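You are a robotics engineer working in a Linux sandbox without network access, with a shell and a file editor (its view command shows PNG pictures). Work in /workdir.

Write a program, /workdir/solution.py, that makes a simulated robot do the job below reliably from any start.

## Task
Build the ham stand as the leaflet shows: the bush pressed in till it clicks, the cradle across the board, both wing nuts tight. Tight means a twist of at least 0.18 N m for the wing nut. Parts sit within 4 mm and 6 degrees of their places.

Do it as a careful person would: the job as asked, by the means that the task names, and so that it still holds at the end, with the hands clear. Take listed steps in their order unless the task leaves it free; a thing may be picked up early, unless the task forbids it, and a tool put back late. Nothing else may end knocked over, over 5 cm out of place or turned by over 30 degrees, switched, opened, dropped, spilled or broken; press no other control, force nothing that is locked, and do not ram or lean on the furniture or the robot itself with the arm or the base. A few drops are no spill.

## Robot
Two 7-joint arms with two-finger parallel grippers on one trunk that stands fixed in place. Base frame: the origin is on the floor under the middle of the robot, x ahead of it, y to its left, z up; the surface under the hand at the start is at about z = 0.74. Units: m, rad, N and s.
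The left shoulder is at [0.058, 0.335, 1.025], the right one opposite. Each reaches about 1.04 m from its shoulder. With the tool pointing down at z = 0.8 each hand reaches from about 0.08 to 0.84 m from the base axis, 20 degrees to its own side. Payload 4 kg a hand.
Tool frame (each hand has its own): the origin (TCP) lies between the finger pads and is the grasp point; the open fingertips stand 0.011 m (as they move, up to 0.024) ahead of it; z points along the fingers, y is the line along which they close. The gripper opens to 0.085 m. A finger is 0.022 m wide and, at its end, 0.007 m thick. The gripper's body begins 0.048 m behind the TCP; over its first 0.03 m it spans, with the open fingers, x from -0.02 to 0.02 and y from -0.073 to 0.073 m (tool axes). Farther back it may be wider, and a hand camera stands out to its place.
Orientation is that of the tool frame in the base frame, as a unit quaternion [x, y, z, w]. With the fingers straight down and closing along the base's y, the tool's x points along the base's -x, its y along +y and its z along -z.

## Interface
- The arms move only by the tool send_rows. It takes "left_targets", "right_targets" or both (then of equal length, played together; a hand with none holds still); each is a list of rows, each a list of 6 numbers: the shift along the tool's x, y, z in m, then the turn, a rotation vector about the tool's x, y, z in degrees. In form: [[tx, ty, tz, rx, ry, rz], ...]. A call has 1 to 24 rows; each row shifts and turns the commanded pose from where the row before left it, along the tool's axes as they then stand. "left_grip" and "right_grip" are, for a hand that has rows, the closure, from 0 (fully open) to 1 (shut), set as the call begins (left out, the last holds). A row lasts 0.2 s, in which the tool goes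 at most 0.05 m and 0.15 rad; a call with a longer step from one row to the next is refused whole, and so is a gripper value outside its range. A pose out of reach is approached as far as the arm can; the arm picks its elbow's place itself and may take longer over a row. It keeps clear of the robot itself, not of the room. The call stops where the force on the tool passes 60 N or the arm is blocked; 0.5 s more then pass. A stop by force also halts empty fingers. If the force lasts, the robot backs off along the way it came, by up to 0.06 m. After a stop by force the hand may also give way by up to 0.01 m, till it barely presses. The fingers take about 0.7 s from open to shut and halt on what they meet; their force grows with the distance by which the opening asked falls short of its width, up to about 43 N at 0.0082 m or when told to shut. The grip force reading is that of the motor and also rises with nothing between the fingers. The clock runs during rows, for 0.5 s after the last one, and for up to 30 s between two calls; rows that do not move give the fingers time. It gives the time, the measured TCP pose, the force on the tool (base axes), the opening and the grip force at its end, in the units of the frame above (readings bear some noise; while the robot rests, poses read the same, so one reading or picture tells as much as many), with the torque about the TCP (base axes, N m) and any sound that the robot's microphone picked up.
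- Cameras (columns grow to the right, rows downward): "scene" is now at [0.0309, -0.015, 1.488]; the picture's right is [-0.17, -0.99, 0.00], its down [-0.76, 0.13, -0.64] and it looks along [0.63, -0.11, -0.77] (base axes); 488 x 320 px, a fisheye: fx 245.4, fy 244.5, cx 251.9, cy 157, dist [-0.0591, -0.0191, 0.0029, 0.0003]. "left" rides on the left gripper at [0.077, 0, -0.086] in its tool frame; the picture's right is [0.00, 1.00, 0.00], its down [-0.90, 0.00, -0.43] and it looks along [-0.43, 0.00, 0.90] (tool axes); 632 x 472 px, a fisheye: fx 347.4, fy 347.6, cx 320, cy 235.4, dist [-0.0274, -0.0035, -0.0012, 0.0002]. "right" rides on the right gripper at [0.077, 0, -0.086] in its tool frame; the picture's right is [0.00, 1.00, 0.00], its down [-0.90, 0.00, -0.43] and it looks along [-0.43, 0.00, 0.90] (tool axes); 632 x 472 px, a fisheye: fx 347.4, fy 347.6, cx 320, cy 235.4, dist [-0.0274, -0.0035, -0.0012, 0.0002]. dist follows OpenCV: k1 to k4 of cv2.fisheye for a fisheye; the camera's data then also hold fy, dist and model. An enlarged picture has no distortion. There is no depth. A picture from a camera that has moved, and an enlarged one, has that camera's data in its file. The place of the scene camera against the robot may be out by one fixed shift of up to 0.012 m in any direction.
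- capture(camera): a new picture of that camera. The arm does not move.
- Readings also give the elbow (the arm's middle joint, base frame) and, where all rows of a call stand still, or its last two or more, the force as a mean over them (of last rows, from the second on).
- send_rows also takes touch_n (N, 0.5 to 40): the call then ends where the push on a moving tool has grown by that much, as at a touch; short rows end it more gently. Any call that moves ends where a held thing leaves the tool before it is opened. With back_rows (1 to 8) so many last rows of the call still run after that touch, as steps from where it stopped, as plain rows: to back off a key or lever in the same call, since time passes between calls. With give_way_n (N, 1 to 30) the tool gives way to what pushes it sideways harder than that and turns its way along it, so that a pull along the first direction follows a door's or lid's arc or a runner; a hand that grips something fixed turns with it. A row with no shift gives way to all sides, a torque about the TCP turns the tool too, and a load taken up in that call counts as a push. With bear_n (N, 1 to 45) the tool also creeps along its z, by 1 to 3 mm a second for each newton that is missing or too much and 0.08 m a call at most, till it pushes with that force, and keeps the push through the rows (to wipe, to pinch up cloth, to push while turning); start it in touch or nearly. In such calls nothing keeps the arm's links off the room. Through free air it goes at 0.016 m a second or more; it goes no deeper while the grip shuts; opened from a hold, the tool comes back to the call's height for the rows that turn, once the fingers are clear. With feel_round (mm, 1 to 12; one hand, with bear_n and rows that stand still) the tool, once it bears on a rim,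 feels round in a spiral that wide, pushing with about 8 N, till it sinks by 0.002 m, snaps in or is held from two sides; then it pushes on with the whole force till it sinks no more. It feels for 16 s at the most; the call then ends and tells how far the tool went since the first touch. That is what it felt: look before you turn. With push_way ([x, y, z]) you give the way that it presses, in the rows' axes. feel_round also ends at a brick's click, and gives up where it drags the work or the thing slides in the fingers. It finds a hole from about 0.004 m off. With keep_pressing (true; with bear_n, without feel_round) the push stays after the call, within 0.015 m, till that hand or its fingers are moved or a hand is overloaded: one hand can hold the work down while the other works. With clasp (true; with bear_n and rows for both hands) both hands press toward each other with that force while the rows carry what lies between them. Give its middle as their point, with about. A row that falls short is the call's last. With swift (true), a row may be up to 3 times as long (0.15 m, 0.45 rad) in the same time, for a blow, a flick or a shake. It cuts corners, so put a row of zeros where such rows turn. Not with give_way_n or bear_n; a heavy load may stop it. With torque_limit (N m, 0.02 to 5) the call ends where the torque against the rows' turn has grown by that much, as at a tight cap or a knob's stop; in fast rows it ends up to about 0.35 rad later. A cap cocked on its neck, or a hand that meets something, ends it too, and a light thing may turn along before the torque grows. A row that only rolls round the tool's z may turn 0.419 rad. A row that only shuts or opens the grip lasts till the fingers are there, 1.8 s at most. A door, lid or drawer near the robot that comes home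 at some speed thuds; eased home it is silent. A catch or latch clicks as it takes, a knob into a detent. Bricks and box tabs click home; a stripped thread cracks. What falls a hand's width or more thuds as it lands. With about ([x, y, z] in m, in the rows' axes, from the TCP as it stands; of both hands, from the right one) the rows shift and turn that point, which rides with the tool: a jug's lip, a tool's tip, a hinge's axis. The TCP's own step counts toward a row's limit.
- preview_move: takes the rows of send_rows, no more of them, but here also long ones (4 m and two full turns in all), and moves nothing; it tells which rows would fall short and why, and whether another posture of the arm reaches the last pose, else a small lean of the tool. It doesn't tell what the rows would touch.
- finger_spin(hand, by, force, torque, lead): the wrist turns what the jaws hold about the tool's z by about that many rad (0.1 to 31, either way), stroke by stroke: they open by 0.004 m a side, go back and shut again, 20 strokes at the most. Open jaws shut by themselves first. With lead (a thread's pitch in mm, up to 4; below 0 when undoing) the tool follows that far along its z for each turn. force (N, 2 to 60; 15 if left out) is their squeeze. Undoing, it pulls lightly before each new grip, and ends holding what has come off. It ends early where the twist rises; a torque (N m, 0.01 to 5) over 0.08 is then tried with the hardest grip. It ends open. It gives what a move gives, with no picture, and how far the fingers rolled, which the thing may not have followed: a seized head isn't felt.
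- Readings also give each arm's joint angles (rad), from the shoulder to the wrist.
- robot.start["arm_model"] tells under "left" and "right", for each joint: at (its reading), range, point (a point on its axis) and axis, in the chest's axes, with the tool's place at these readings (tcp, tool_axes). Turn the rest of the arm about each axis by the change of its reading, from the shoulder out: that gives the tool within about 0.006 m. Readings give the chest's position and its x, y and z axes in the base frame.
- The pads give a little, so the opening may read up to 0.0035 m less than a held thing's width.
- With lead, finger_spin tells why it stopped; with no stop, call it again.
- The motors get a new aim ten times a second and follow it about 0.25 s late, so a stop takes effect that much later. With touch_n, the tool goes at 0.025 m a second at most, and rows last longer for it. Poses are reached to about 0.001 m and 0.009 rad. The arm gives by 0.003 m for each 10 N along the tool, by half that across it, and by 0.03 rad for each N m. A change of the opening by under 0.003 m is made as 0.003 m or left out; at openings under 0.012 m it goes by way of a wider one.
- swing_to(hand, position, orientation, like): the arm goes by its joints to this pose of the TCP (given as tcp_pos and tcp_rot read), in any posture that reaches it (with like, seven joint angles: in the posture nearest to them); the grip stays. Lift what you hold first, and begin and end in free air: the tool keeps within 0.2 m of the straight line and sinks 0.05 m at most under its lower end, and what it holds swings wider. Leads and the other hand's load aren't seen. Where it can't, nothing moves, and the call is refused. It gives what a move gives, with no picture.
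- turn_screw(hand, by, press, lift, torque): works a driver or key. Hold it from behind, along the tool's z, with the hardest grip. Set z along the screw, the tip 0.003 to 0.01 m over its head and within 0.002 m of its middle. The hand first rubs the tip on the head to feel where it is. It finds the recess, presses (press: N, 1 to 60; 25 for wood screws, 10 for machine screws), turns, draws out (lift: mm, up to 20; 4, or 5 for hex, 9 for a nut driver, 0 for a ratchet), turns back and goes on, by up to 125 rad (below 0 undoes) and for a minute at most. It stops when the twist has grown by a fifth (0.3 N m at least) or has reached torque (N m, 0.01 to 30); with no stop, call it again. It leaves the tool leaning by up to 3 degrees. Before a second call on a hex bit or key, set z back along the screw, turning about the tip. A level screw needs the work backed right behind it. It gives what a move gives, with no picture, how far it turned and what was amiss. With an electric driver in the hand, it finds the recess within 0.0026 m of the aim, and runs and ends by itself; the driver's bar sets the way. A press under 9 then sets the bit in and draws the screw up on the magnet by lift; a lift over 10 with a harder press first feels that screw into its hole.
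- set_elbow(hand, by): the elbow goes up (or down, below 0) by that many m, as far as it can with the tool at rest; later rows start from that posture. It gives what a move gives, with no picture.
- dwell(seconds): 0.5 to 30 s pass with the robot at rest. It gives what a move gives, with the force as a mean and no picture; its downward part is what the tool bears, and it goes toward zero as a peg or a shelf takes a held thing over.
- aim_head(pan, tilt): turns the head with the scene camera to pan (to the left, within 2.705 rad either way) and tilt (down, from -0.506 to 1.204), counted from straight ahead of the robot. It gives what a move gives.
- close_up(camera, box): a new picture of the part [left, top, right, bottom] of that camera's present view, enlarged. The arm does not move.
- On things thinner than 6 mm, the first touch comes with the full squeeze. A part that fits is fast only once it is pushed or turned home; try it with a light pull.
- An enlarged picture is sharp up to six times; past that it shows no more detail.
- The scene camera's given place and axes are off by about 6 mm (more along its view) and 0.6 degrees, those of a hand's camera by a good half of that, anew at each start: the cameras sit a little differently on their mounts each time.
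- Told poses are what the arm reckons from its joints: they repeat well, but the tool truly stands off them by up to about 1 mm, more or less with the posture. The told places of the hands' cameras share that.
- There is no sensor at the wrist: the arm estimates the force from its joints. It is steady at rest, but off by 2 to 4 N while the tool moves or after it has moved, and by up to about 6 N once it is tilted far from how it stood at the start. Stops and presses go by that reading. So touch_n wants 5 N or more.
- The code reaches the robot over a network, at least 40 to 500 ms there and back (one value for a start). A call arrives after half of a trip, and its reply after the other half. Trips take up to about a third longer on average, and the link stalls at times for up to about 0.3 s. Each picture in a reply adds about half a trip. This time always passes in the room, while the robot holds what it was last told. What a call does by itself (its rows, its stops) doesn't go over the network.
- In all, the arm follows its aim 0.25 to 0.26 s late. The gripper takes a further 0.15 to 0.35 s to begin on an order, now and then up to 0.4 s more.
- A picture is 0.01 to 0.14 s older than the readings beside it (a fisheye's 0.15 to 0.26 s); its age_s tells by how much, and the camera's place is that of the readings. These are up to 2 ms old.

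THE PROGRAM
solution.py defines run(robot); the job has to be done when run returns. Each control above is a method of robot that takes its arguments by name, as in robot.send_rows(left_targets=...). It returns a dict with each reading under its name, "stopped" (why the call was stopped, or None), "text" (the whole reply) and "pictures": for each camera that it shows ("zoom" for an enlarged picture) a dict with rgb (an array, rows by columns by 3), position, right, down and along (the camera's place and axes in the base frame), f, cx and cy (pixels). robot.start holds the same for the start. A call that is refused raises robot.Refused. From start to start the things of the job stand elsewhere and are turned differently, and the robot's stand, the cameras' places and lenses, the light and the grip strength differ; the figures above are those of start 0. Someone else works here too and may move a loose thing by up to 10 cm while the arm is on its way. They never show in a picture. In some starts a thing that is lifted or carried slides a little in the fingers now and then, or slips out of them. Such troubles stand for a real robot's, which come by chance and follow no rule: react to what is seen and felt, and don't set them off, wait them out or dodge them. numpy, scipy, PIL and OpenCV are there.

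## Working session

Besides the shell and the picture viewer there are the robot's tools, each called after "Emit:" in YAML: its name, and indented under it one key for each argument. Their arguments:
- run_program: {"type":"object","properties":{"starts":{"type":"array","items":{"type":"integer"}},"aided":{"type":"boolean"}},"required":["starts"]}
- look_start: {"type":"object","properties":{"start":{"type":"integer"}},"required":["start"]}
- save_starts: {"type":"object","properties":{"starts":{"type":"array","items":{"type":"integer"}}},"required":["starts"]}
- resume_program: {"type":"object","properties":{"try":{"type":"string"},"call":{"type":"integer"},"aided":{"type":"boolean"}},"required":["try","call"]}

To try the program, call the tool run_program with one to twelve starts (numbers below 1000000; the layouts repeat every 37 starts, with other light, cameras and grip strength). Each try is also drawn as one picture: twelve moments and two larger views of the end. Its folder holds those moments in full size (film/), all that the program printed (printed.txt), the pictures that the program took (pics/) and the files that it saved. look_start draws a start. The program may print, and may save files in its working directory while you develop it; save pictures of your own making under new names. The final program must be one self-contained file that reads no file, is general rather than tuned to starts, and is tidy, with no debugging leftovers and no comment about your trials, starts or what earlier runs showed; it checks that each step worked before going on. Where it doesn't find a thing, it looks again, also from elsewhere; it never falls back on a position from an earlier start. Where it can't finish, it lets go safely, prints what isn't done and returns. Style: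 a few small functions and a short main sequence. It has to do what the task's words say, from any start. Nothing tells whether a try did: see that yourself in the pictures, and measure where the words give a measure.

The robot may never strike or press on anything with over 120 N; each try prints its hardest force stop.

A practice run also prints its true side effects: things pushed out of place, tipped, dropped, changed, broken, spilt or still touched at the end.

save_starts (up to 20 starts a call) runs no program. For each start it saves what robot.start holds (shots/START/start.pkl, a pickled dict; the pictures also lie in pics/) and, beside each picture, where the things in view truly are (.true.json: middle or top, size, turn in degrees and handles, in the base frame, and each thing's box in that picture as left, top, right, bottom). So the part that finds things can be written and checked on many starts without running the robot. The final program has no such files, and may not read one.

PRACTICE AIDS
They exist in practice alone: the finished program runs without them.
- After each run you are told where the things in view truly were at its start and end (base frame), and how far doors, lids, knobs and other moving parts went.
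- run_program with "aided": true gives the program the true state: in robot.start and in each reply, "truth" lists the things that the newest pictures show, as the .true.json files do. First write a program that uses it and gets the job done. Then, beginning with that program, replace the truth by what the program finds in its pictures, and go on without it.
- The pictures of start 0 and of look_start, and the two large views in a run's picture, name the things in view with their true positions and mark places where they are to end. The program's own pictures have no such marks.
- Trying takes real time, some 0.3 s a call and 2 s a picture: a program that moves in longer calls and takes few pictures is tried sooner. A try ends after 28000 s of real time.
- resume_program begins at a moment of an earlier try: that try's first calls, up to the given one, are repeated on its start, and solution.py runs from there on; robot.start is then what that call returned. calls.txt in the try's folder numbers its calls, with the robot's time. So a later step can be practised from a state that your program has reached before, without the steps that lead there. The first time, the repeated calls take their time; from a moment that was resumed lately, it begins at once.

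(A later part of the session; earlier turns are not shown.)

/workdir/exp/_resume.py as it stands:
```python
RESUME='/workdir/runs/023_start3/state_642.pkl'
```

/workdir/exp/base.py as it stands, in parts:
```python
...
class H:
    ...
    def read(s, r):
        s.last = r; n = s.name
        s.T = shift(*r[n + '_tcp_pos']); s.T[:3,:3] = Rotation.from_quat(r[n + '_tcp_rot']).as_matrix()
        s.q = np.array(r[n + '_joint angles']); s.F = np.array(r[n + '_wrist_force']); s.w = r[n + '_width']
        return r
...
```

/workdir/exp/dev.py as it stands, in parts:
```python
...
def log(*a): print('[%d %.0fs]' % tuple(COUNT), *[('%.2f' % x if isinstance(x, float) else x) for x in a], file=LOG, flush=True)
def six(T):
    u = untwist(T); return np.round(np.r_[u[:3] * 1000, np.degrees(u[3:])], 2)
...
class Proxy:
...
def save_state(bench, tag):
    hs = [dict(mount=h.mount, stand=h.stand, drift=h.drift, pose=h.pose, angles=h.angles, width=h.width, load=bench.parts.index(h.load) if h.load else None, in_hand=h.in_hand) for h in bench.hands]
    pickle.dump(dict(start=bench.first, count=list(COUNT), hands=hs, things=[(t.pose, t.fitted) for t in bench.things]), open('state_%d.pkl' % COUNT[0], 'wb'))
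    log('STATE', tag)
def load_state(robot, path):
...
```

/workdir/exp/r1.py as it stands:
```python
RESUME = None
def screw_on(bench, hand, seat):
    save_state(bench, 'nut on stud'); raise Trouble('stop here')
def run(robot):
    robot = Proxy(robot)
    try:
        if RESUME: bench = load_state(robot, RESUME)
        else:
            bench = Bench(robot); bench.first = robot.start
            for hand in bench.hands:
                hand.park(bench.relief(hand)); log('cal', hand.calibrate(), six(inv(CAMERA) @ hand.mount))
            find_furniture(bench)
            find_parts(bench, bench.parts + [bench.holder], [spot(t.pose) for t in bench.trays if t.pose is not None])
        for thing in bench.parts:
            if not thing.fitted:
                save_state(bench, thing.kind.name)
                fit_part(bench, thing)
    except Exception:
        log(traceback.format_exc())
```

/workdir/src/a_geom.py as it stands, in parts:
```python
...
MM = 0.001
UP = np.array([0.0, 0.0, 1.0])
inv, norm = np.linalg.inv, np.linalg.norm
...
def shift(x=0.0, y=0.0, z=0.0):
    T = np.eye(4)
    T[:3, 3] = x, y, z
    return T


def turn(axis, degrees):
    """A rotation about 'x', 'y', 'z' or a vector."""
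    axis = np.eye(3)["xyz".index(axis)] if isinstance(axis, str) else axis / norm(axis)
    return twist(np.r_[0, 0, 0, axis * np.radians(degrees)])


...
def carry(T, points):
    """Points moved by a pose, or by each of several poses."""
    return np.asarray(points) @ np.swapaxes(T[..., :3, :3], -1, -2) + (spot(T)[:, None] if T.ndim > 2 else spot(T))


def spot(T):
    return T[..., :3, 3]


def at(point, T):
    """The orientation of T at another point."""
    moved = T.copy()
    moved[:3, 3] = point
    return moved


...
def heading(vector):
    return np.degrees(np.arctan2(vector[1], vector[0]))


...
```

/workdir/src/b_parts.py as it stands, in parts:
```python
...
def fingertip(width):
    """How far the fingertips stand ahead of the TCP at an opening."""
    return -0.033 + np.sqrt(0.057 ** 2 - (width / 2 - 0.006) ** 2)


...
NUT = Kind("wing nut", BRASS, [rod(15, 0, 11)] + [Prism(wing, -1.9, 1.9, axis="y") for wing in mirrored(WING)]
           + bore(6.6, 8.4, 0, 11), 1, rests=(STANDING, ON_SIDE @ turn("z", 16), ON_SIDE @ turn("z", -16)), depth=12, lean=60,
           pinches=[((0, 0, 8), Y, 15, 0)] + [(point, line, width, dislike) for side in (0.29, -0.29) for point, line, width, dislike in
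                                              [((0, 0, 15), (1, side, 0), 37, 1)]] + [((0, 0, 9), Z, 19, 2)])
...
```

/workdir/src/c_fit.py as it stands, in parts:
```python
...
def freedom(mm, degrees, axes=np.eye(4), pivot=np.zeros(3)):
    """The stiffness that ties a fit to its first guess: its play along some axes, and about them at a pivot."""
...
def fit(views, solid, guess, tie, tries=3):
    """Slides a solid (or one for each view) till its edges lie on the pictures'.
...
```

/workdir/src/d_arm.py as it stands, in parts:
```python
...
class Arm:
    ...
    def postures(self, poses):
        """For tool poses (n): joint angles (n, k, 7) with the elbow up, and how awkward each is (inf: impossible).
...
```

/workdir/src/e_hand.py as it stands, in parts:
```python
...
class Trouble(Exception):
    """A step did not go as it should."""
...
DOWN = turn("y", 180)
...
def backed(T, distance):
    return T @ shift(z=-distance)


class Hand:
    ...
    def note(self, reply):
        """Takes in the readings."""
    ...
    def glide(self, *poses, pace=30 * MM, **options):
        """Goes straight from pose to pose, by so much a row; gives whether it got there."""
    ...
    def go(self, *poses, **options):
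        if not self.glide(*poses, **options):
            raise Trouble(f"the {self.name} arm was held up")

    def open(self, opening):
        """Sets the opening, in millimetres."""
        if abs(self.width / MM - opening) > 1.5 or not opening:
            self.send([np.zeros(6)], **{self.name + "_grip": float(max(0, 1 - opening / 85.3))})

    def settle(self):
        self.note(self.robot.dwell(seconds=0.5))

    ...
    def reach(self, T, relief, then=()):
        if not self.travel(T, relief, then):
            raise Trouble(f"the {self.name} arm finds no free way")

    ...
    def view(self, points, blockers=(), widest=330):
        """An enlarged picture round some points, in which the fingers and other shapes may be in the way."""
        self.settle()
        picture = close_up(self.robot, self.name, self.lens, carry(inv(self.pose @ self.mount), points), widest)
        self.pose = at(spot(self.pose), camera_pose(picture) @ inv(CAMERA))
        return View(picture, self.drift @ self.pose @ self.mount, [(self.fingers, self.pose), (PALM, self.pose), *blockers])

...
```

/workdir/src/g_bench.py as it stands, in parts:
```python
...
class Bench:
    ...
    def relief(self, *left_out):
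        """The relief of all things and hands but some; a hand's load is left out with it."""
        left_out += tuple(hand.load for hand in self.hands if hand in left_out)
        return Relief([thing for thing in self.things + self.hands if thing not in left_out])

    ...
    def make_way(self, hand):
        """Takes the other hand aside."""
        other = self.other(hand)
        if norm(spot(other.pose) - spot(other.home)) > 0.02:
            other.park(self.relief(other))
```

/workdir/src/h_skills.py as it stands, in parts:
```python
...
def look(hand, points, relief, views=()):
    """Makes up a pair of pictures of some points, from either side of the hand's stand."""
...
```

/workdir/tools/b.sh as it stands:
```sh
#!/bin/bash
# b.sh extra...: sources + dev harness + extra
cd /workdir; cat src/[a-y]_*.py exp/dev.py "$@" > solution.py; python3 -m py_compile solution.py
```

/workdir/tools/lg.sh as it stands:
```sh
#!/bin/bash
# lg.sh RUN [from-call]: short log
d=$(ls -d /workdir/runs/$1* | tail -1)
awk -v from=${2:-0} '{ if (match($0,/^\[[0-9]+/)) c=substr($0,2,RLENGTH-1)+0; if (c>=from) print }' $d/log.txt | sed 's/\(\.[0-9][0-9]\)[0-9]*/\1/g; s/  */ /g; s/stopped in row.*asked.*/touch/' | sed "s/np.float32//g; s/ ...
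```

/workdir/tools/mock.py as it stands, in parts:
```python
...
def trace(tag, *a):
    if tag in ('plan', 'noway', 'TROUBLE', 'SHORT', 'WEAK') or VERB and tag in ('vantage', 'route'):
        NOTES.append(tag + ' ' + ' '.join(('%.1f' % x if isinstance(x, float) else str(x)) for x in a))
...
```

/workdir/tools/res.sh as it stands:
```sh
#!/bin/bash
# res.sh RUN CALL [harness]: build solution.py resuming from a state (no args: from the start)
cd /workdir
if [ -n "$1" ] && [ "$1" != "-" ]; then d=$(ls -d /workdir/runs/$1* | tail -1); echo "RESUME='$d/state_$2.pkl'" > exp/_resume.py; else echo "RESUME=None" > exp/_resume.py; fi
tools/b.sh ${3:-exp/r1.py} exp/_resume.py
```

```bash
cd /workdir; tools/lg.sh 024 0 220; ls runs/024_start3 runs/024_start3/pics | head -60; cat tools/mock.py tools/pics.py
```

```text
[643 1045s] plan wing nut right 37 930 True 29.88
[653 1064s] v001 measure wing nut match 0.94 moved [0.67 0.38 0.81] [ 0.01 -0. 0.29] at [ 520.1 -255.6 744.7]
[661 1081s] v002 load wing nut match 0.93 moved [0.41 0.1 0.4 ] [ 0. 0.09 -0.14] at [ 719.8 154.7 1002. ] ((0.92), (140.10)) ((0.93), (141.81))
[661 1081s] vantage left 7.63 [-0.18 0.22 0.1 ] [-0.35 0.42 -0.84]
[668 1092s] v003 load wing nut match 0.91 moved [ 0.03 -1.29 0.53] [ 0.04 -0.24 0.05] at [ 719.9 153.4 1002.6] ((0.90), (67.02)) ((0.91), (67.11))
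[668 1092s] v004 bearer upright match 0.85 moved [-0.78 0.48 1.4 ] [ 0.15 -0.27 -0.01] at [717.4 155.3 752.5]
[668 1092s] span 0.00 [[1.36 0.12 3.85]]
[672 1099s] down [-0.45 -0.27 5.78 0.22 0.49 0.11] F [-0.1 -0.6 0.7] M [0.08, -0.34, 0.27] w 37.2 None
[674 1100s] v006 down
[675 1102s] turned [ 0.62 -1.59 5.73 0.58 0.86 -17.64] F [ 0.1 -0.2 2.1] M [0.18, -0.2, 0.21] w 37.2 None
[676 1103s] down [ 1.02 -2.18 5.86 0.8 0.89 -17.64] F [1.6 0.1 5.7] M [0.06, -0.01, 0.25] w 37.2 None
[677 1104s] turned [ 2.08 -2.71 5.68 0.9 1.16 -19.47] F [0.6 2. 3.7] M [-0.32, -0.35, 0.04] w 37.2 None
[678 1105s] down [ 2.52 -2.71 5.88 0.89 1.27 -19.44] F [-0.6 0.4 -2.1] M [0.09, -0.27, 0.14] w 37.2 touch
[679 1106s] turned [ 2.53 -2.66 5.9 1. 1.29 -19.44] F [-0.6 0.4 -2.1] M [0.08, -0.26, 0.14] w 37.2 None
[680 1107s] down [ 2.02 -2.71 5.78 0.89 1.24 -19.33] F [-1.5 0.3 -1. ] M [0.01, -0.48, 0.12] w 37.2 touch
[682 1108s] v007 turned
[682 1108s] STATE turned
[686 1112s] v008 released
[686 1112s] STATE released
[686 1112s] bench, a)
 ~~~~~~~~^^^^^^^^^^
 File "solution.py", line 1408, in fit_part
 return seat_part(bench, hand, thing, goal)
 File "solution.py", line 1378, in seat_part
 seat = insert(bench, hand, twin)
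 File "solution.py", line 1582, in insert
 raise Trouble('end')
<run_path>.Trouble: end

runs/024_start3:
calls.txt
film
film.png
log.txt
pics
printed.txt
seat.pkl
solution.py
state_669.pkl
state_682.pkl
state_686.pkl
v001.pkl
v001_measure.jpg
v002.pkl
v002_load.jpg
v003.pkl
v003_load.jpg
v004.pkl
v004_bearer.jpg
v005_poised.jpg
v006_down.jpg
v007_turned.jpg
v008_released.jpg

runs/024_start3/pics:
704_zoom.json
704_zoom.png
713_zoom.json
713_zoom.png
716_zoom.json
716_zoom.png
724_zoom.json
724_zoom.png
728_zoom.json
728_zoom.png
731_zoom.json
731_zoom.png
734_zoom.json
734_zoom.png
737_zoom.json
737_zoom.png
745_zoom.json
745_zoom.png
749_zoom.json
749_zoom.png
"""dev: runs the planning side on a perfect kinematic robot. mock.py [-v] starts..."""
exec(open('/workdir/tools/geo.py').read()); exec(open('/workdir/tools/truth.py').read())
import traceback
VERB = '-v' in sys.argv; CLOCK = [0.0]; NOTES = []
def trace(tag, *a):
    if tag in ('plan', 'noway', 'TROUBLE', 'SHORT', 'WEAK') or VERB and tag in ('vantage', 'route'):
        NOTES.append(tag + ' ' + ' '.join(('%.1f' % x if isinstance(x, float) else str(x)) for x in a))
class R: Refused = KeyError
def _place(self, pose, angles=None):
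    if angles is None:
        q, c = self.arm.postures(pose[None]); d = np.abs(q[0] - self.angles).sum(1); angles = q[0, d.argmin()]
        if norm(spot(self.arm.tool_pose(angles[None])[0]) - spot(pose)) > 0.02 or np.any(angles < self.arm.limits[:, 0]) or np.any(angles > self.arm.limits[:, 1]):
            trace('SHORT', self.name, np.round(angles, 2))
    self.pose, self.angles, self.reply = pose, angles, dict(stopped=None, text='')
    if self.load: self.load.pose = self.pose @ self.in_hand
def _send(self, rows, **o):
    for r in rows: _place(self, self.pose @ twist(r))
    CLOCK[0] += 0.8 + 0.2 * len(rows)
    if 'bear_n' in o: self.heard += 'snap'
def _swing(self, st):
    CLOCK[0] += 1.6 + 3 * np.abs(st.angles - self.angles).max(); _place(self, st.pose, st.angles); return True
WIDTH = [0]
def _open(self, opening):
    self.width = (opening or WIDTH[0]) * MM; WIDTH[0] = 0 if not opening else WIDTH[0]; CLOCK[0] += 1
class V:
    def __init__(s, pose, blockers): s.pose, s.blockers = pose, list(blockers)
def _view(self, points, blockers=(), widest=330):
    CLOCK[0] += 1.2; return V(self.pose @ self.mount, [(self.fingers, self.pose), (PALM, self.pose), *blockers])
Hand.send, Hand.swing, Hand.open, Hand.view, Hand.settle = _send, _swing, _open, _view, lambda self: None
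def fit(views, solid, guess, tie, tries=0):
    n = []
    for v in views:
        p, _ = solid.seen_from(carry(inv(guess), spot(v.pose))); p = carry(guess, p)
        others = [(s, T) for s, T in v.blockers if s is not solid or norm(spot(T) - spot(guess)) > solid.size / 4]
        n.append((~hidden(p, spot(v.pose), others)).sum() / len(p))
    name = [k for k in KINDS if KINDS[k].solid is solid][0]
    if min(n) < 0.2 and tries < 6: trace('WEAK', name, np.round(n, 2))
    return Fit(guess, 0.9, 50)
def measure(views, kind, guess, relief, play):
    if len(views) < 2: trace('WEAK', kind.name, 'one view')
    return fit(views, kind.solid, guess, None)
_pick = pick
def pick(bench, hand, thing, grip):
    WIDTH[0] = thing.kind.grips[1][grip]; return _pick(bench, hand, thing, grip)
FLOOR = [0]
_peck, _set_down = peck, set_down
def peck(hand, seat, tries): FLOOR[0] = seat[2, 3]; return _peck(hand, seat, tries)
def set_down(bench, hand, pose): FLOOR[0] = pose[2, 3]; return _set_down(bench, hand, pose)
def lower(hand, level, force, pace=0):
    hand.glide(raised(hand.pose, max(level, FLOOR[0]) - hand.load.pose[2, 3])); return hand.load.pose[2, 3] - level
def find_parts(*a): raise RuntimeError('lost')
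if 'screw_on' not in globals():
    def screw_on(*a): pass
def setup(s):
    st, ts = load(s); r = R(); r.start = st; bench = Bench(r)
    for k, p in truth_things(ts):
        [t for t in bench.things if t.kind is k and t.pose is None][0].pose = p
    x, y = spot(bench.board.pose)[:2]
    bench.leaflet.pose = shift(x + 0.28, y, TABLE)
    return bench
def play(s, change=None):
    bench = setup(s); CLOCK[0] = 0; t0 = time.time(); print('start', s, spot(bench.board.pose), flush=True)
    if change: change(bench)
    for hand in bench.hands: hand.park(bench.relief(hand))
    for thing in bench.parts:
        NOTES.clear(); t1, c1 = time.time(), CLOCK[0]
        try:
            if thing.pose is None: raise RuntimeError('not in truth')
            fit_part(bench, thing); bad = not thing.fitted
        except Exception as e:
            NOTES.append('FAIL %r' % e); bad = True
            if VERB: traceback.print_exc(limit=-3)
        if bad:
            for h in bench.hands: h.load = None; _place(h, h.home, h.arm.posture([h.home], h.angles)[0])
            thing.pose, thing.fitted = bench.board.pose @ thing.seat, True
        if VERB or bad or any(not n.startswith('plan') for n in NOTES) or len(NOTES) > 2:
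            print('  %-8s %3.0fs cpu %.0f |' % (thing.kind.name, CLOCK[0] - c1, time.time() - t1), ' | '.join(NOTES).replace('plan ' + thing.kind.name, ''), flush=True)
    print('  total %.0f s, cpu %.0f' % (CLOCK[0], time.time() - t0))
if __name__ == '__main__':
    for s in [int(a) for a in sys.argv[1:] if a != '-v']: play(s)
"""pics.py RUN n[:side] ... -> view/a.png (halves of overlays, 3 to a row)"""
import sys, glob, cv2, numpy as np
d = sorted(glob.glob('/workdir/runs/%s*' % sys.argv[1]))[-1]; ims = []
for a in sys.argv[2:]:
    n, _, side = a.partition(':'); im = cv2.imread(glob.glob('%s/v%03d_*.jpg' % (d, int(n)))[0])
    for k in ([int(side)] if side else range(im.shape[1] // 632)):
        t = im[:, 632 * k:632 * k + 632].copy(); cv2.putText(t, a, (5, 22), 0, 0.7, (0, 255, 255), 2); ims.append(t)
cols = 2 if len(ims) in (2, 4) else min(3, len(ims)); ims += [ims[0] * 0] * (-len(ims) % cols)
M = np.vstack([np.hstack(ims[i:i + cols]) for i in range(0, len(ims), cols)]); s = min(1, 1300 / M.shape[1])
cv2.imwrite('/workdir/view/a.png', cv2.resize(M, None, fx=s, fy=s, interpolation=cv2.INTER_AREA))
```

```bash
cd /workdir; python3 tools/pics.py 024 5 6 7 8; tail -50 runs/024_start3/calls.txt | cut -c1-200; cat runs/024_start3/printed.txt | tail -5
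```

```text
637 1039.4 s send_rows
638 1040.5 s dwell
639 1040.5 s close_up
640 1042.3 s send_rows
641 1043.4 s dwell
642 1043.5 s close_up
643 1044.6 s dwell
644 1049.7 s swing_to
645 1050.9 s send_rows
646 1052.7 s send_rows
647 1059.6 s swing_to
648 1060.6 s send_rows
649 1061.7 s dwell
650 1061.7 s close_up
651 1063.0 s send_rows
652 1064.0 s dwell
653 1064.1 s close_up
654 1065.6 s send_rows
655 1067.2 s send_rows
656 1068.8 s send_rows
657 1070.0 s send_rows
658 1078.1 s swing_to
659 1080.1 s send_rows
660 1081.2 s dwell
661 1081.2 s close_up
662 1086.2 s swing_to
663 1087.5 s send_rows
664 1088.6 s dwell
665 1088.7 s close_up
666 1090.4 s send_rows
667 1091.5 s dwell
668 1091.6 s close_up
669 1094.3 s send_rows
670 1095.3 s dwell
671 1095.4 s close_up
672 1098.7 s send_rows
673 1099.7 s dwell
674 1099.8 s close_up
675 1101.5 s send_rows
676 1102.7 s send_rows
677 1103.6 s send_rows
678 1104.9 s send_rows
679 1105.9 s send_rows
680 1107.3 s send_rows
681 1108.4 s dwell
682 1108.5 s close_up
683 1109.5 s send_rows
684 1110.9 s send_rows
685 1112.0 s dwell
686 1112.1 s close_up
```

View /workdir/view/a.png

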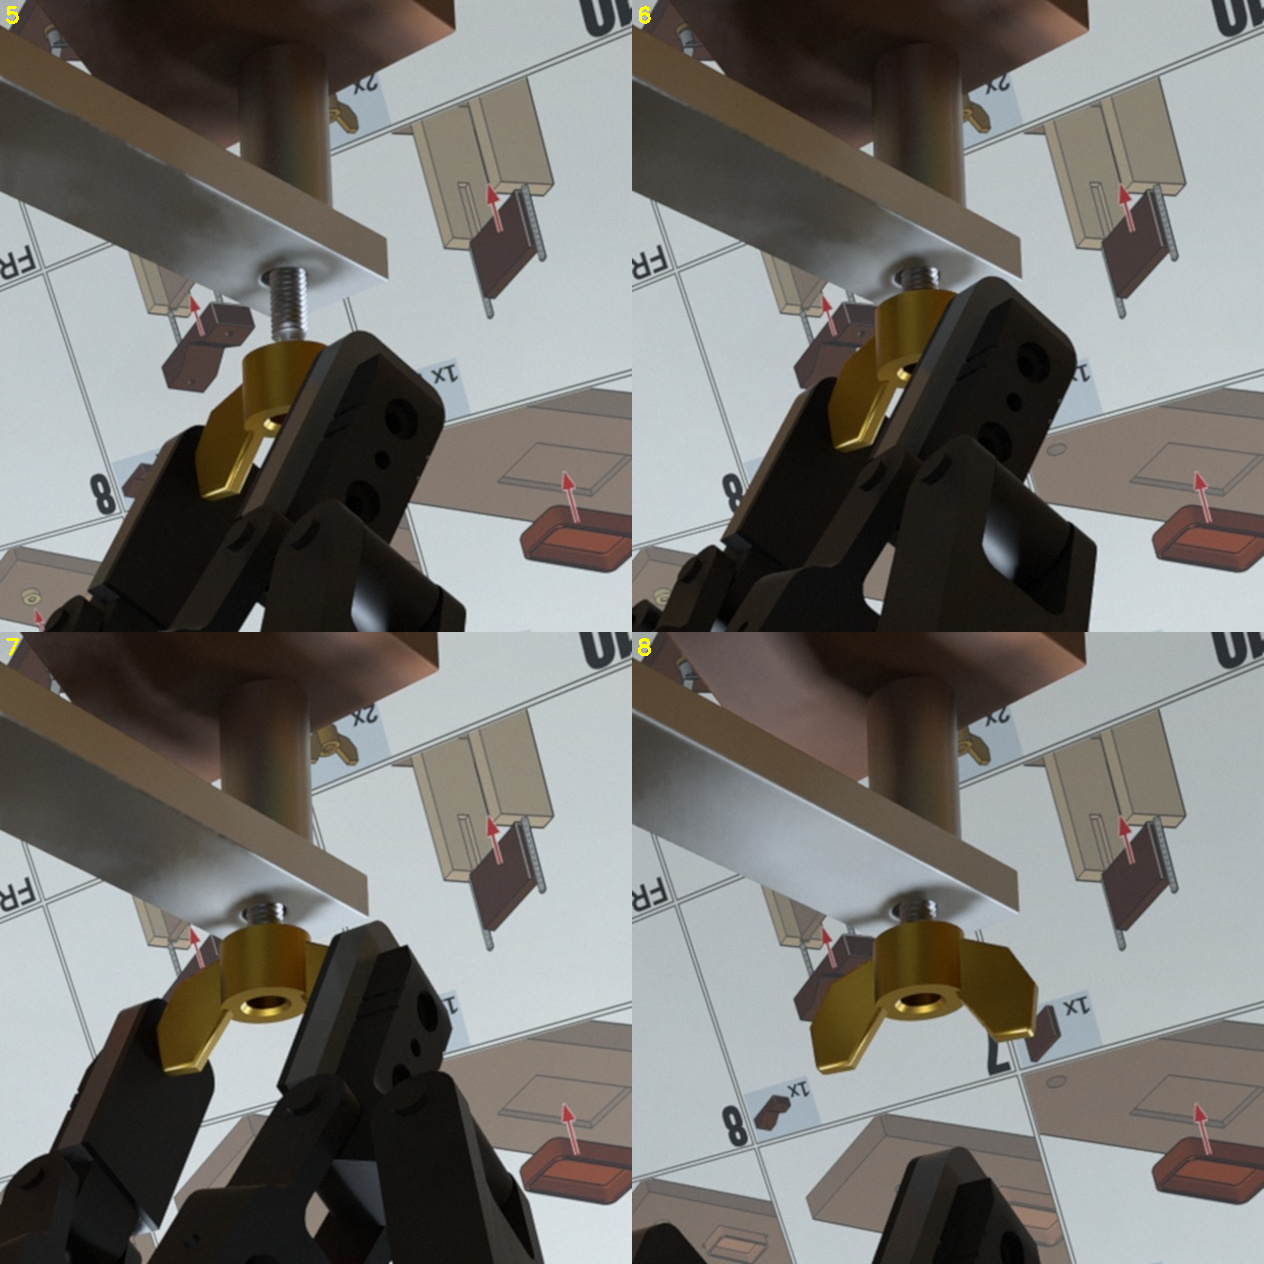

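```bash
cd /workdir; cat > exp/n2.py <<'EOF'
FORK = 21
def fork_pose(bench, nut):
    best = []
    for hand, tilt in product(bench.hands, range(0, 26, 3)):
        tips = carry(nut.pose, [0, 0, 8 * MM])
        lean = shift(*tips) @ turn(np.cross(tips - hand.arm.shoulder, UP), tilt) @ DOWN @ shift(z=-fingertip(FORK * MM))
        poses = np.array([lean @ turn("z", roll) for roll in range(0, 360, 10)])
        angles, cost = hand.arm.postures(poses)
        cost = np.maximum(cost, hand.arm.postures(backed(poses, 30 * MM))[1]) + 3 * np.abs(angles[..., 6]) + (tilt / 10) ** 2
        i, k = np.unravel_index(cost.argmin(), cost.shape)
        best.append((cost[i, k], hand, poses[i], tilt, angles[i, k]))
    return min(best, key=lambda b: b[0])
def mz(hand): return float(np.array(hand.reply[hand.name + '_moment']) @ hand.pose[:3, 2])
def rep(hand, M, tag):
    log(tag, six(inv(M) @ hand.pose), 'F', hand.force, 'Mz %.3f' % mz(hand), 'w %.1f' % (hand.width / MM), 'q7 %.2f' % hand.angles[6], hand.reply['stopped'])
def run(robot):
    robot = Proxy(robot)
    try:
        bench = load_state(robot, RESUME)
        nut = max(bench.parts[-2:], key=lambda t: t.pose[2, 3]); bar = bench.parts[-3]
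        cost, hand, M, tilt, q = fork_pose(bench, nut); log('fork', cost, hand.name, tilt, q)
        bench.make_way(hand); hand.open(FORK)
        hand.reach(backed(M, 40 * MM), bench.relief(hand), [M @ turn('z', r) for r in range(-125, 126, 25)])
        views = look(hand, carry(nut.pose, NUT.solid.points), bench.relief(hand))
        T, match, _ = fit(views, NUT.solid, nut.pose, freedom((4, 4, 2), (1, 1, 15))); trace('nut', views, NUT.solid, T, match, nut.pose); nut.pose = T
        save_state(bench, 'over')
        for stroke in range(3):
            M = at(spot(M) + carry(nut.pose, [0, 0, 8 * MM]) - carry(M, [0, 0, fingertip(FORK * MM)]), M)
            s = (heading((inv(M) @ nut.pose)[:3, 0]) + 125) % 180 - 125
            now = heading((inv(M) @ hand.pose)[:3, 0])
            hand.go(*[backed(M @ turn('z', r), 25 * MM) for r in np.linspace(now, s, 4)[1:]])
            hand.go(M @ turn('z', s), pace=5 * MM, touch_n=8); rep(hand, M, 'in')
            for r in np.arange(s + 30, 149.9, 30).clip(None, 120):
                hand.glide(M @ turn('z', r), torque_limit=0.3); rep(hand, M, 'turn')
            hand.go(backed(hand.pose, 30 * MM)); rep(hand, M, 'out')
            nut.pose = at(spot(nut.pose), turn('z', -(87 - s)) @ nut.pose)
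            hand.stand = hand.pose
            views = look(hand, carry(nut.pose, NUT.solid.points), bench.relief(hand))
            T, match, _ = fit(views, NUT.solid, nut.pose, freedom((3, 3, 1.5), (1, 1, 15))); trace('nut', views, NUT.solid, T, match, nut.pose); nut.pose = T
            save_state(bench, 'stroke')
    except Exception:
        log(traceback.format_exc()[-600:])
EOF
tools/res.sh 024 686 exp/n2.py
```

```text
(no output)
```

Emit:
resume_program:
  try: "024_start3"
  call: 686
  aided: true

```text
start 3: the program ran to its end; ended at 1210 s after 63 calls; force stops 0; side effects: none; picture: runs/025_start3/film.png
truly, at the start (base frame, m): ham stand board middle [0.675, 0.02, 0.753], turned -90.0 degrees; upright middle [0.626, 0.418, 0.752], turned -93.0 degrees; spacer sleeve middle [0.554, 0.273, 0.759], turned -93.0 degrees; upright middle [0.622, 0.332, 0.752], turned -93.0 degrees; spacer sleeve middle [0.684, 0.267, 0.759], turned -93.0 degrees; brace panel middle [0.603, -0.275, 0.758], turned 116.0 degrees; hoof saddle middle [0.723, -0.259, 0.757], turned -90.0 degrees; clamp bar middle [0.723, -0.327, 0.756], turned -90.0 degrees; hip cradle middle [0.723, -0.393, 0.783], turned -90.0 degrees; drip dish middle [0.603, -0.383, 0.754], turned 0.0 degrees; wing nut middle [0.52, -0.256, 0.754], turned -90.0 degrees; wing nut middle [0.522, -0.309, 0.751], turned 12.0 degrees; swivel bush middle [0.497, -0.363, 0.755], turned 63.0 degrees; green spares tray middle [0.638, -0.325, 0.751], turned -90.0 degrees; green parts tray middle [0.628, 0.354, 0.746], turned -93.0 degrees; ham stand leaflet middle [0.96, 0.025, 0.873], turned -96.0 degrees
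truly, at the end (base frame, m): ham stand board middle [0.675, 0.02, 0.753], turned -90.0 degrees; upright middle [0.717, 0.155, 0.867], turned -91.0 degrees; spacer sleeve middle [0.72, 0.155, 0.948], turned 25.0 degrees; upright middle [0.634, 0.154, 0.867], turned 91.0 degrees; spacer sleeve middle [0.63, 0.154, 0.948], turned -113.0 degrees; brace panel middle [0.675, 0.155, 0.876], turned -90.0 degrees; hoof saddle middle [0.675, 0.155, 0.92], turned -90.0 degrees; clamp bar middle [0.675, 0.154, 0.967], turned -90.0 degrees; hip cradle middle [0.675, -0.106, 0.797], turned -90.0 degrees; drip dish middle [0.676, 0.031, 0.771], turned -90.0 degrees; wing nut middle [0.72, 0.155, 0.985], turned -106.0 degrees; wing nut middle [0.524, -0.308, 0.751], turned 12.0 degrees; swivel bush middle [0.675, -0.105, 0.765], turned -151.0 degrees; ham stand leaflet middle [0.96, 0.025, 0.873], turned -96.0 degrees; green parts tray middle [0.628, 0.354, 0.746], turned -93.0 degrees; green spares tray middle [0.638, -0.325, 0.751], turned -90.0 degrees
```

```bash
cd /workdir; tools/lg.sh 025 0 200
```

```text
[687 1113s] fork 1.43 left 9 [0.26 0.84 0. 0.7 0. 1.45 0.09]
[697 1132s] v001 nut wing nut match 0.90 moved [ 1.53 1.87 -0.41] [-0. 0.52 -1.85] at [718.5 154.3 977.9]
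[697 1132s] STATE over
[699 1138s] in [ -0.38 -0.75 0.26 0.2 0.07 -88.32] F [ 1.5 0.4 -0.6] Mz -0.18 w 21.2 q7 -1.37 None
[700 1139s] turn [ 0.14 -0.17 -0.28 -0.19 0.07 -58.55] F [ 1.4 0. -0.4] Mz -0.24 w 21.2 q7 -0.88 None
[701 1141s] turn [ 0.46 0.24 -0.03 -0.29 -0.41 -28.77] F [ 1.8 0.4 -0.2] Mz -0.12 w 21.6 q7 -0.39 None
[702 1143s] turn [-0.39 -0.5 -0.46 0.14 0.06 1.39] F [0.6 0.1 0.8] Mz -0.22 w 21.6 q7 0.11 None
[703 1144s] turn [-0.05 0.41 0.19 0.18 -0.17 31.09] F [1.2 1. 0.6] Mz -0.11 w 21.6 q7 0.59 None
[704 1146s] turn [-0.01 0.29 0.3 0.16 0.25 61.7 ] F [ 0.6 1.7 -0.6] Mz -0.10 w 21.6 q7 1.10 None
[705 1148s] turn [ 0.21 -0.2 -0.16 -0.22 0.21 91.23] F [ 1.4 0.5 -0.4] Mz -0.17 w 21.6 q7 1.59 None
[706 1149s] turn [ 0.1 -0.8 -0.17 0.31 -0.49 120.15] F [ 1.4 -1.3 -0.1] Mz -0.24 w 21.6 q7 2.07 None
[707 1150s] out [ -0.18 0.2 -30.61 0.31 -0.49 120.15] F [ 1.4 0.2 -0.3] Mz -0.06 w 21.2 q7 2.08 None
[713 1155s] v002 nut wing nut match 0.95 moved [1.94 0.19 0.04] [ 0.1 -0.03 0.46] at [720.5 154.5 977.9]
[713 1155s] STATE stroke
[716 1165s] in [ -0.36 0.25 0.59 -0.26 0.14 -93.77] F [ 1.1 -0.4 0. ] Mz -0.05 w 21.2 q7 -1.48 None
[717 1167s] turn [ 0.2 -0.32 -0.84 0.45 -0.29 -63.54] F [ 1. 0.7 -0.1] Mz -0.21 w 21.2 q7 -0.98 None
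[718 1168s] turn [ 0.38 -0.15 1.11 0.08 0.13 -33.81] F [1.2 0.3 0. ] Mz -0.20 w 21.6 q7 -0.49 None
[719 1170s] turn [-0.23 -0.18 -0.5 -0.17 0.04 -3.64] F [ 0.9 0.9 -0.7] Mz -0.20 w 21.2 q7 0.01 None
[720 1171s] turn [ 0.24 0.28 -0.33 0.05 0.15 26.08] F [ 0.5 0.7 -0.5] Mz -0.14 w 21.6 q7 0.50 None
[721 1173s] turn [-0.64 -0.38 0.25 -0.33 0.04 56.45] F [ 2.6 1.4 -1.5] Mz -0.09 w 21.6 q7 1.00 None
[722 1175s] turn [-0.05 0.04 0.23 0.2 -0.14 86.25] F [ 0.5 -0.4 -0.7] Mz -0.05 w 21.6 q7 1.49 None
[723 1176s] turn [ 0.23 0.16 0.07 0.12 -0.32 116.46] F [0.4 0.8 0.3] Mz -0.11 w 21.6 q7 2.00 None
[724 1177s] turn [ 0.11 0.1 0.05 -0.12 0.27 119.88] F [0.5 0.6 0.2] Mz -0.11 w 21.6 q7 2.06 None
[725 1178s] out [ -0.6 0.04 -29.52 -0.12 0.27 119.88] F [ 0.5 -0.3 -0.3] Mz -0.10 w 21.2 q7 2.07 None
[731 1182s] v003 nut wing nut match 0.94 moved [ 0.36 0.77 -1.06] [-0.85 0.37 1.55] at [720.8 155.2 976.9]
[731 1182s] STATE stroke
[734 1192s] in [ 0.14 -1.11 0.83 -0.01 -0.12 -94.44] F [0.6 1. 0.2] Mz -0.14 w 21.2 q7 -1.51 None
[735 1194s] turn [ -0.33 0.63 -0.99 -0.19 -0.03 -64.19] F [ 0.8 1.3 -1.3] Mz -0.01 w 21.2 q7 -1.01 None
[736 1196s] turn [ 0.25 0.15 0.32 0.13 0.15 -34.51] F [0.1 1.1 1.1] Mz -0.11 w 21.6 q7 -0.52 None
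[737 1198s] turn [ 0.07 -0.29 -0.21 -0.04 -0.21 -4.33] F [ 1.3 -0.1 -1.5] Mz -0.13 w 21.6 q7 -0.02 None
[738 1199s] turn [ 0.15 -0.23 0.11 0.3 0.1 25.84] F [ 1.9 -0.8 0.1] Mz -0.13 w 21.6 q7 0.47 None
[739 1201s] turn [ 0.06 1.07 0.28 -0.12 0.09 55.48] F [ 0.5 0.6 -0.2] Mz -0.18 w 21.6 q7 0.97 None
[740 1203s] turn [ 0.01 -0.07 -0.02 -0.11 0.14 85.72] F [1.2 0.3 0.4] Mz -0.10 w 21.6 q7 1.47 None
[741 1204s] turn [ 0.11 -0.61 -0.5 0.34 -0.13 115.69] F [ 1.5 0.6 -0.7] Mz -0.10 w 21.6 q7 1.96 None
[742 1205s] turn [ -0.45 0.2 0.11 0.01 0.11 119.85] F [2. 0.5 1.2] Mz -0.19 w 21.6 q7 2.04 None
[743 1206s] out [ -0.69 0.39 -29.09 -0.16 -0. 119.89] F [ 1.9 -0.5 -1.3] Mz -0.21 w 21.2 q7 2.05 None
[749 1210s] v004 nut wing nut match 0.95 moved [-0.62 -0.25 0.34] [-0.54 0.14 0.02] at [720.1 154.8 977.2]
[749 1210s] STATE stroke
```

```bash
cd /workdir; python3 - <<'EOF'
s = open('exp/n2.py').read()
s = s[:s.index('def run(robot)')].replace("'q7 %.2f' % hand.angles[6]", "'ff %.1f' % hand.reply[hand.name + '_finger_force']")
s += '''def run(robot):
    robot = Proxy(robot)
    try:
        bench = load_state(robot, RESUME)
        nut = max(bench.parts[-2:], key=lambda t: t.pose[2, 3]); bar = bench.parts[-3]
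        cost, hand, M, tilt, q = fork_pose(bench, nut); log('fork', cost, hand.name, tilt, q)
        for k in range(4): hand.settle(); rep(hand, M, 'rest')
        hand.note(robot.dwell(seconds=3)); rep(hand, M, 'rest 3'); log(hand.reply['text'])
        for stroke in range(12):
            M = at(spot(M) + carry(nut.pose, [0, 0, 8 * MM]) - carry(M, [0, 0, fingertip(FORK * MM)]), M)
            s = (heading((inv(M) @ nut.pose)[:3, 0]) + 125) % 180 - 125
            now = heading((inv(M) @ hand.pose)[:3, 0])
            hand.go(*[backed(M @ turn('z', r), 25 * MM) for r in np.linspace(now, s, 4)[1:]])
            hand.go(M @ turn('z', s), pace=5 * MM, touch_n=8); rep(hand, M, 'in')
            if stroke < 6:
                hand.glide(*[M @ turn('z', r) for r in np.linspace(s, 120, 4)[1:]], torque_limit=0.3); rep(hand, M, 'turn')
                if hand.reply['stopped']: log(hand.reply['text'])
            else:
                save_state(bench, 'in')
                for r in np.arange(s + 30, 129.9, 10).clip(None, 120):
                    hand.glide(M @ turn('z', r)); rep(hand, M, 'turn')
                    if mz(hand) < -0.9 or hand.heard: raise Trouble('enough')
            hand.go(backed(hand.pose, 30 * MM)); rep(hand, M, 'out')
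            nut.pose = at(spot(nut.pose), turn('z', -(87 - s)) @ nut.pose)
            views = [hand.view(carry(nut.pose, NUT.solid.points), bench.relief(hand).blockers)]
            T, match, _ = fit(views, NUT.solid, nut.pose, freedom((1.5, 1.5, 1), (0.3, 0.3, 15))); trace('nut', views, NUT.solid, T, match, nut.pose); nut.pose = T
    except Exception:
        log(traceback.format_exc()[-300:])
'''
open('exp/n3.py', 'w').write(s)
EOF
tools/res.sh 025 749 exp/n3.py
```

```text
(no output)
```

Emit:
resume_program:
  try: "025_start3"
  call: 749
  aided: true

```text
start 3: the program ran to its end; ended at 1458 s after 142 calls; force stops 0; side effects: ham nut0 is still touched; picture: runs/026_start3/film.png
truly, at the start (base frame, m): ham stand board middle [0.675, 0.02, 0.753], turned -90.0 degrees; upright middle [0.626, 0.418, 0.752], turned -93.0 degrees; spacer sleeve middle [0.554, 0.273, 0.759], turned -93.0 degrees; upright middle [0.622, 0.332, 0.752], turned -93.0 degrees; spacer sleeve middle [0.684, 0.267, 0.759], turned -93.0 degrees; brace panel middle [0.603, -0.275, 0.758], turned 116.0 degrees; hoof saddle middle [0.723, -0.259, 0.757], turned -90.0 degrees; clamp bar middle [0.723, -0.327, 0.756], turned -90.0 degrees; hip cradle middle [0.723, -0.393, 0.783], turned -90.0 degrees; drip dish middle [0.603, -0.383, 0.754], turned 0.0 degrees; wing nut middle [0.52, -0.256, 0.754], turned -90.0 degrees; wing nut middle [0.522, -0.309, 0.751], turned 12.0 degrees; swivel bush middle [0.497, -0.363, 0.755], turned 63.0 degrees; green spares tray middle [0.638, -0.325, 0.751], turned -90.0 degrees; green parts tray middle [0.628, 0.354, 0.746], turned -93.0 degrees; ham stand leaflet middle [0.96, 0.025, 0.873], turned -96.0 degrees
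truly, at the end (base frame, m): ham stand board middle [0.675, 0.02, 0.753], turned -90.0 degrees; upright middle [0.716, 0.155, 0.868], turned -92.0 degrees; spacer sleeve middle [0.718, 0.154, 0.949], turned 24.0 degrees; upright middle [0.632, 0.155, 0.867], turned 91.0 degrees; spacer sleeve middle [0.629, 0.155, 0.948], turned -114.0 degrees; brace panel middle [0.674, 0.155, 0.876], turned -90.0 degrees; hoof saddle middle [0.673, 0.155, 0.92], turned -90.0 degrees; clamp bar middle [0.673, 0.154, 0.967], turned -90.0 degrees; hip cradle middle [0.675, -0.106, 0.797], turned -90.0 degrees; drip dish middle [0.676, 0.031, 0.771], turned -90.0 degrees; wing nut middle [0.718, 0.154, 0.982], turned 30.0 degrees; wing nut middle [0.524, -0.308, 0.751], turned 12.0 degrees; swivel bush middle [0.675, -0.105, 0.765], turned -151.0 degrees; ham stand leaflet middle [0.96, 0.025, 0.873], turned -96.0 degrees; green parts tray middle [0.628, 0.354, 0.746], turned -93.0 degrees; green spares tray middle [0.638, -0.325, 0.751], turned -90.0 degrees
```

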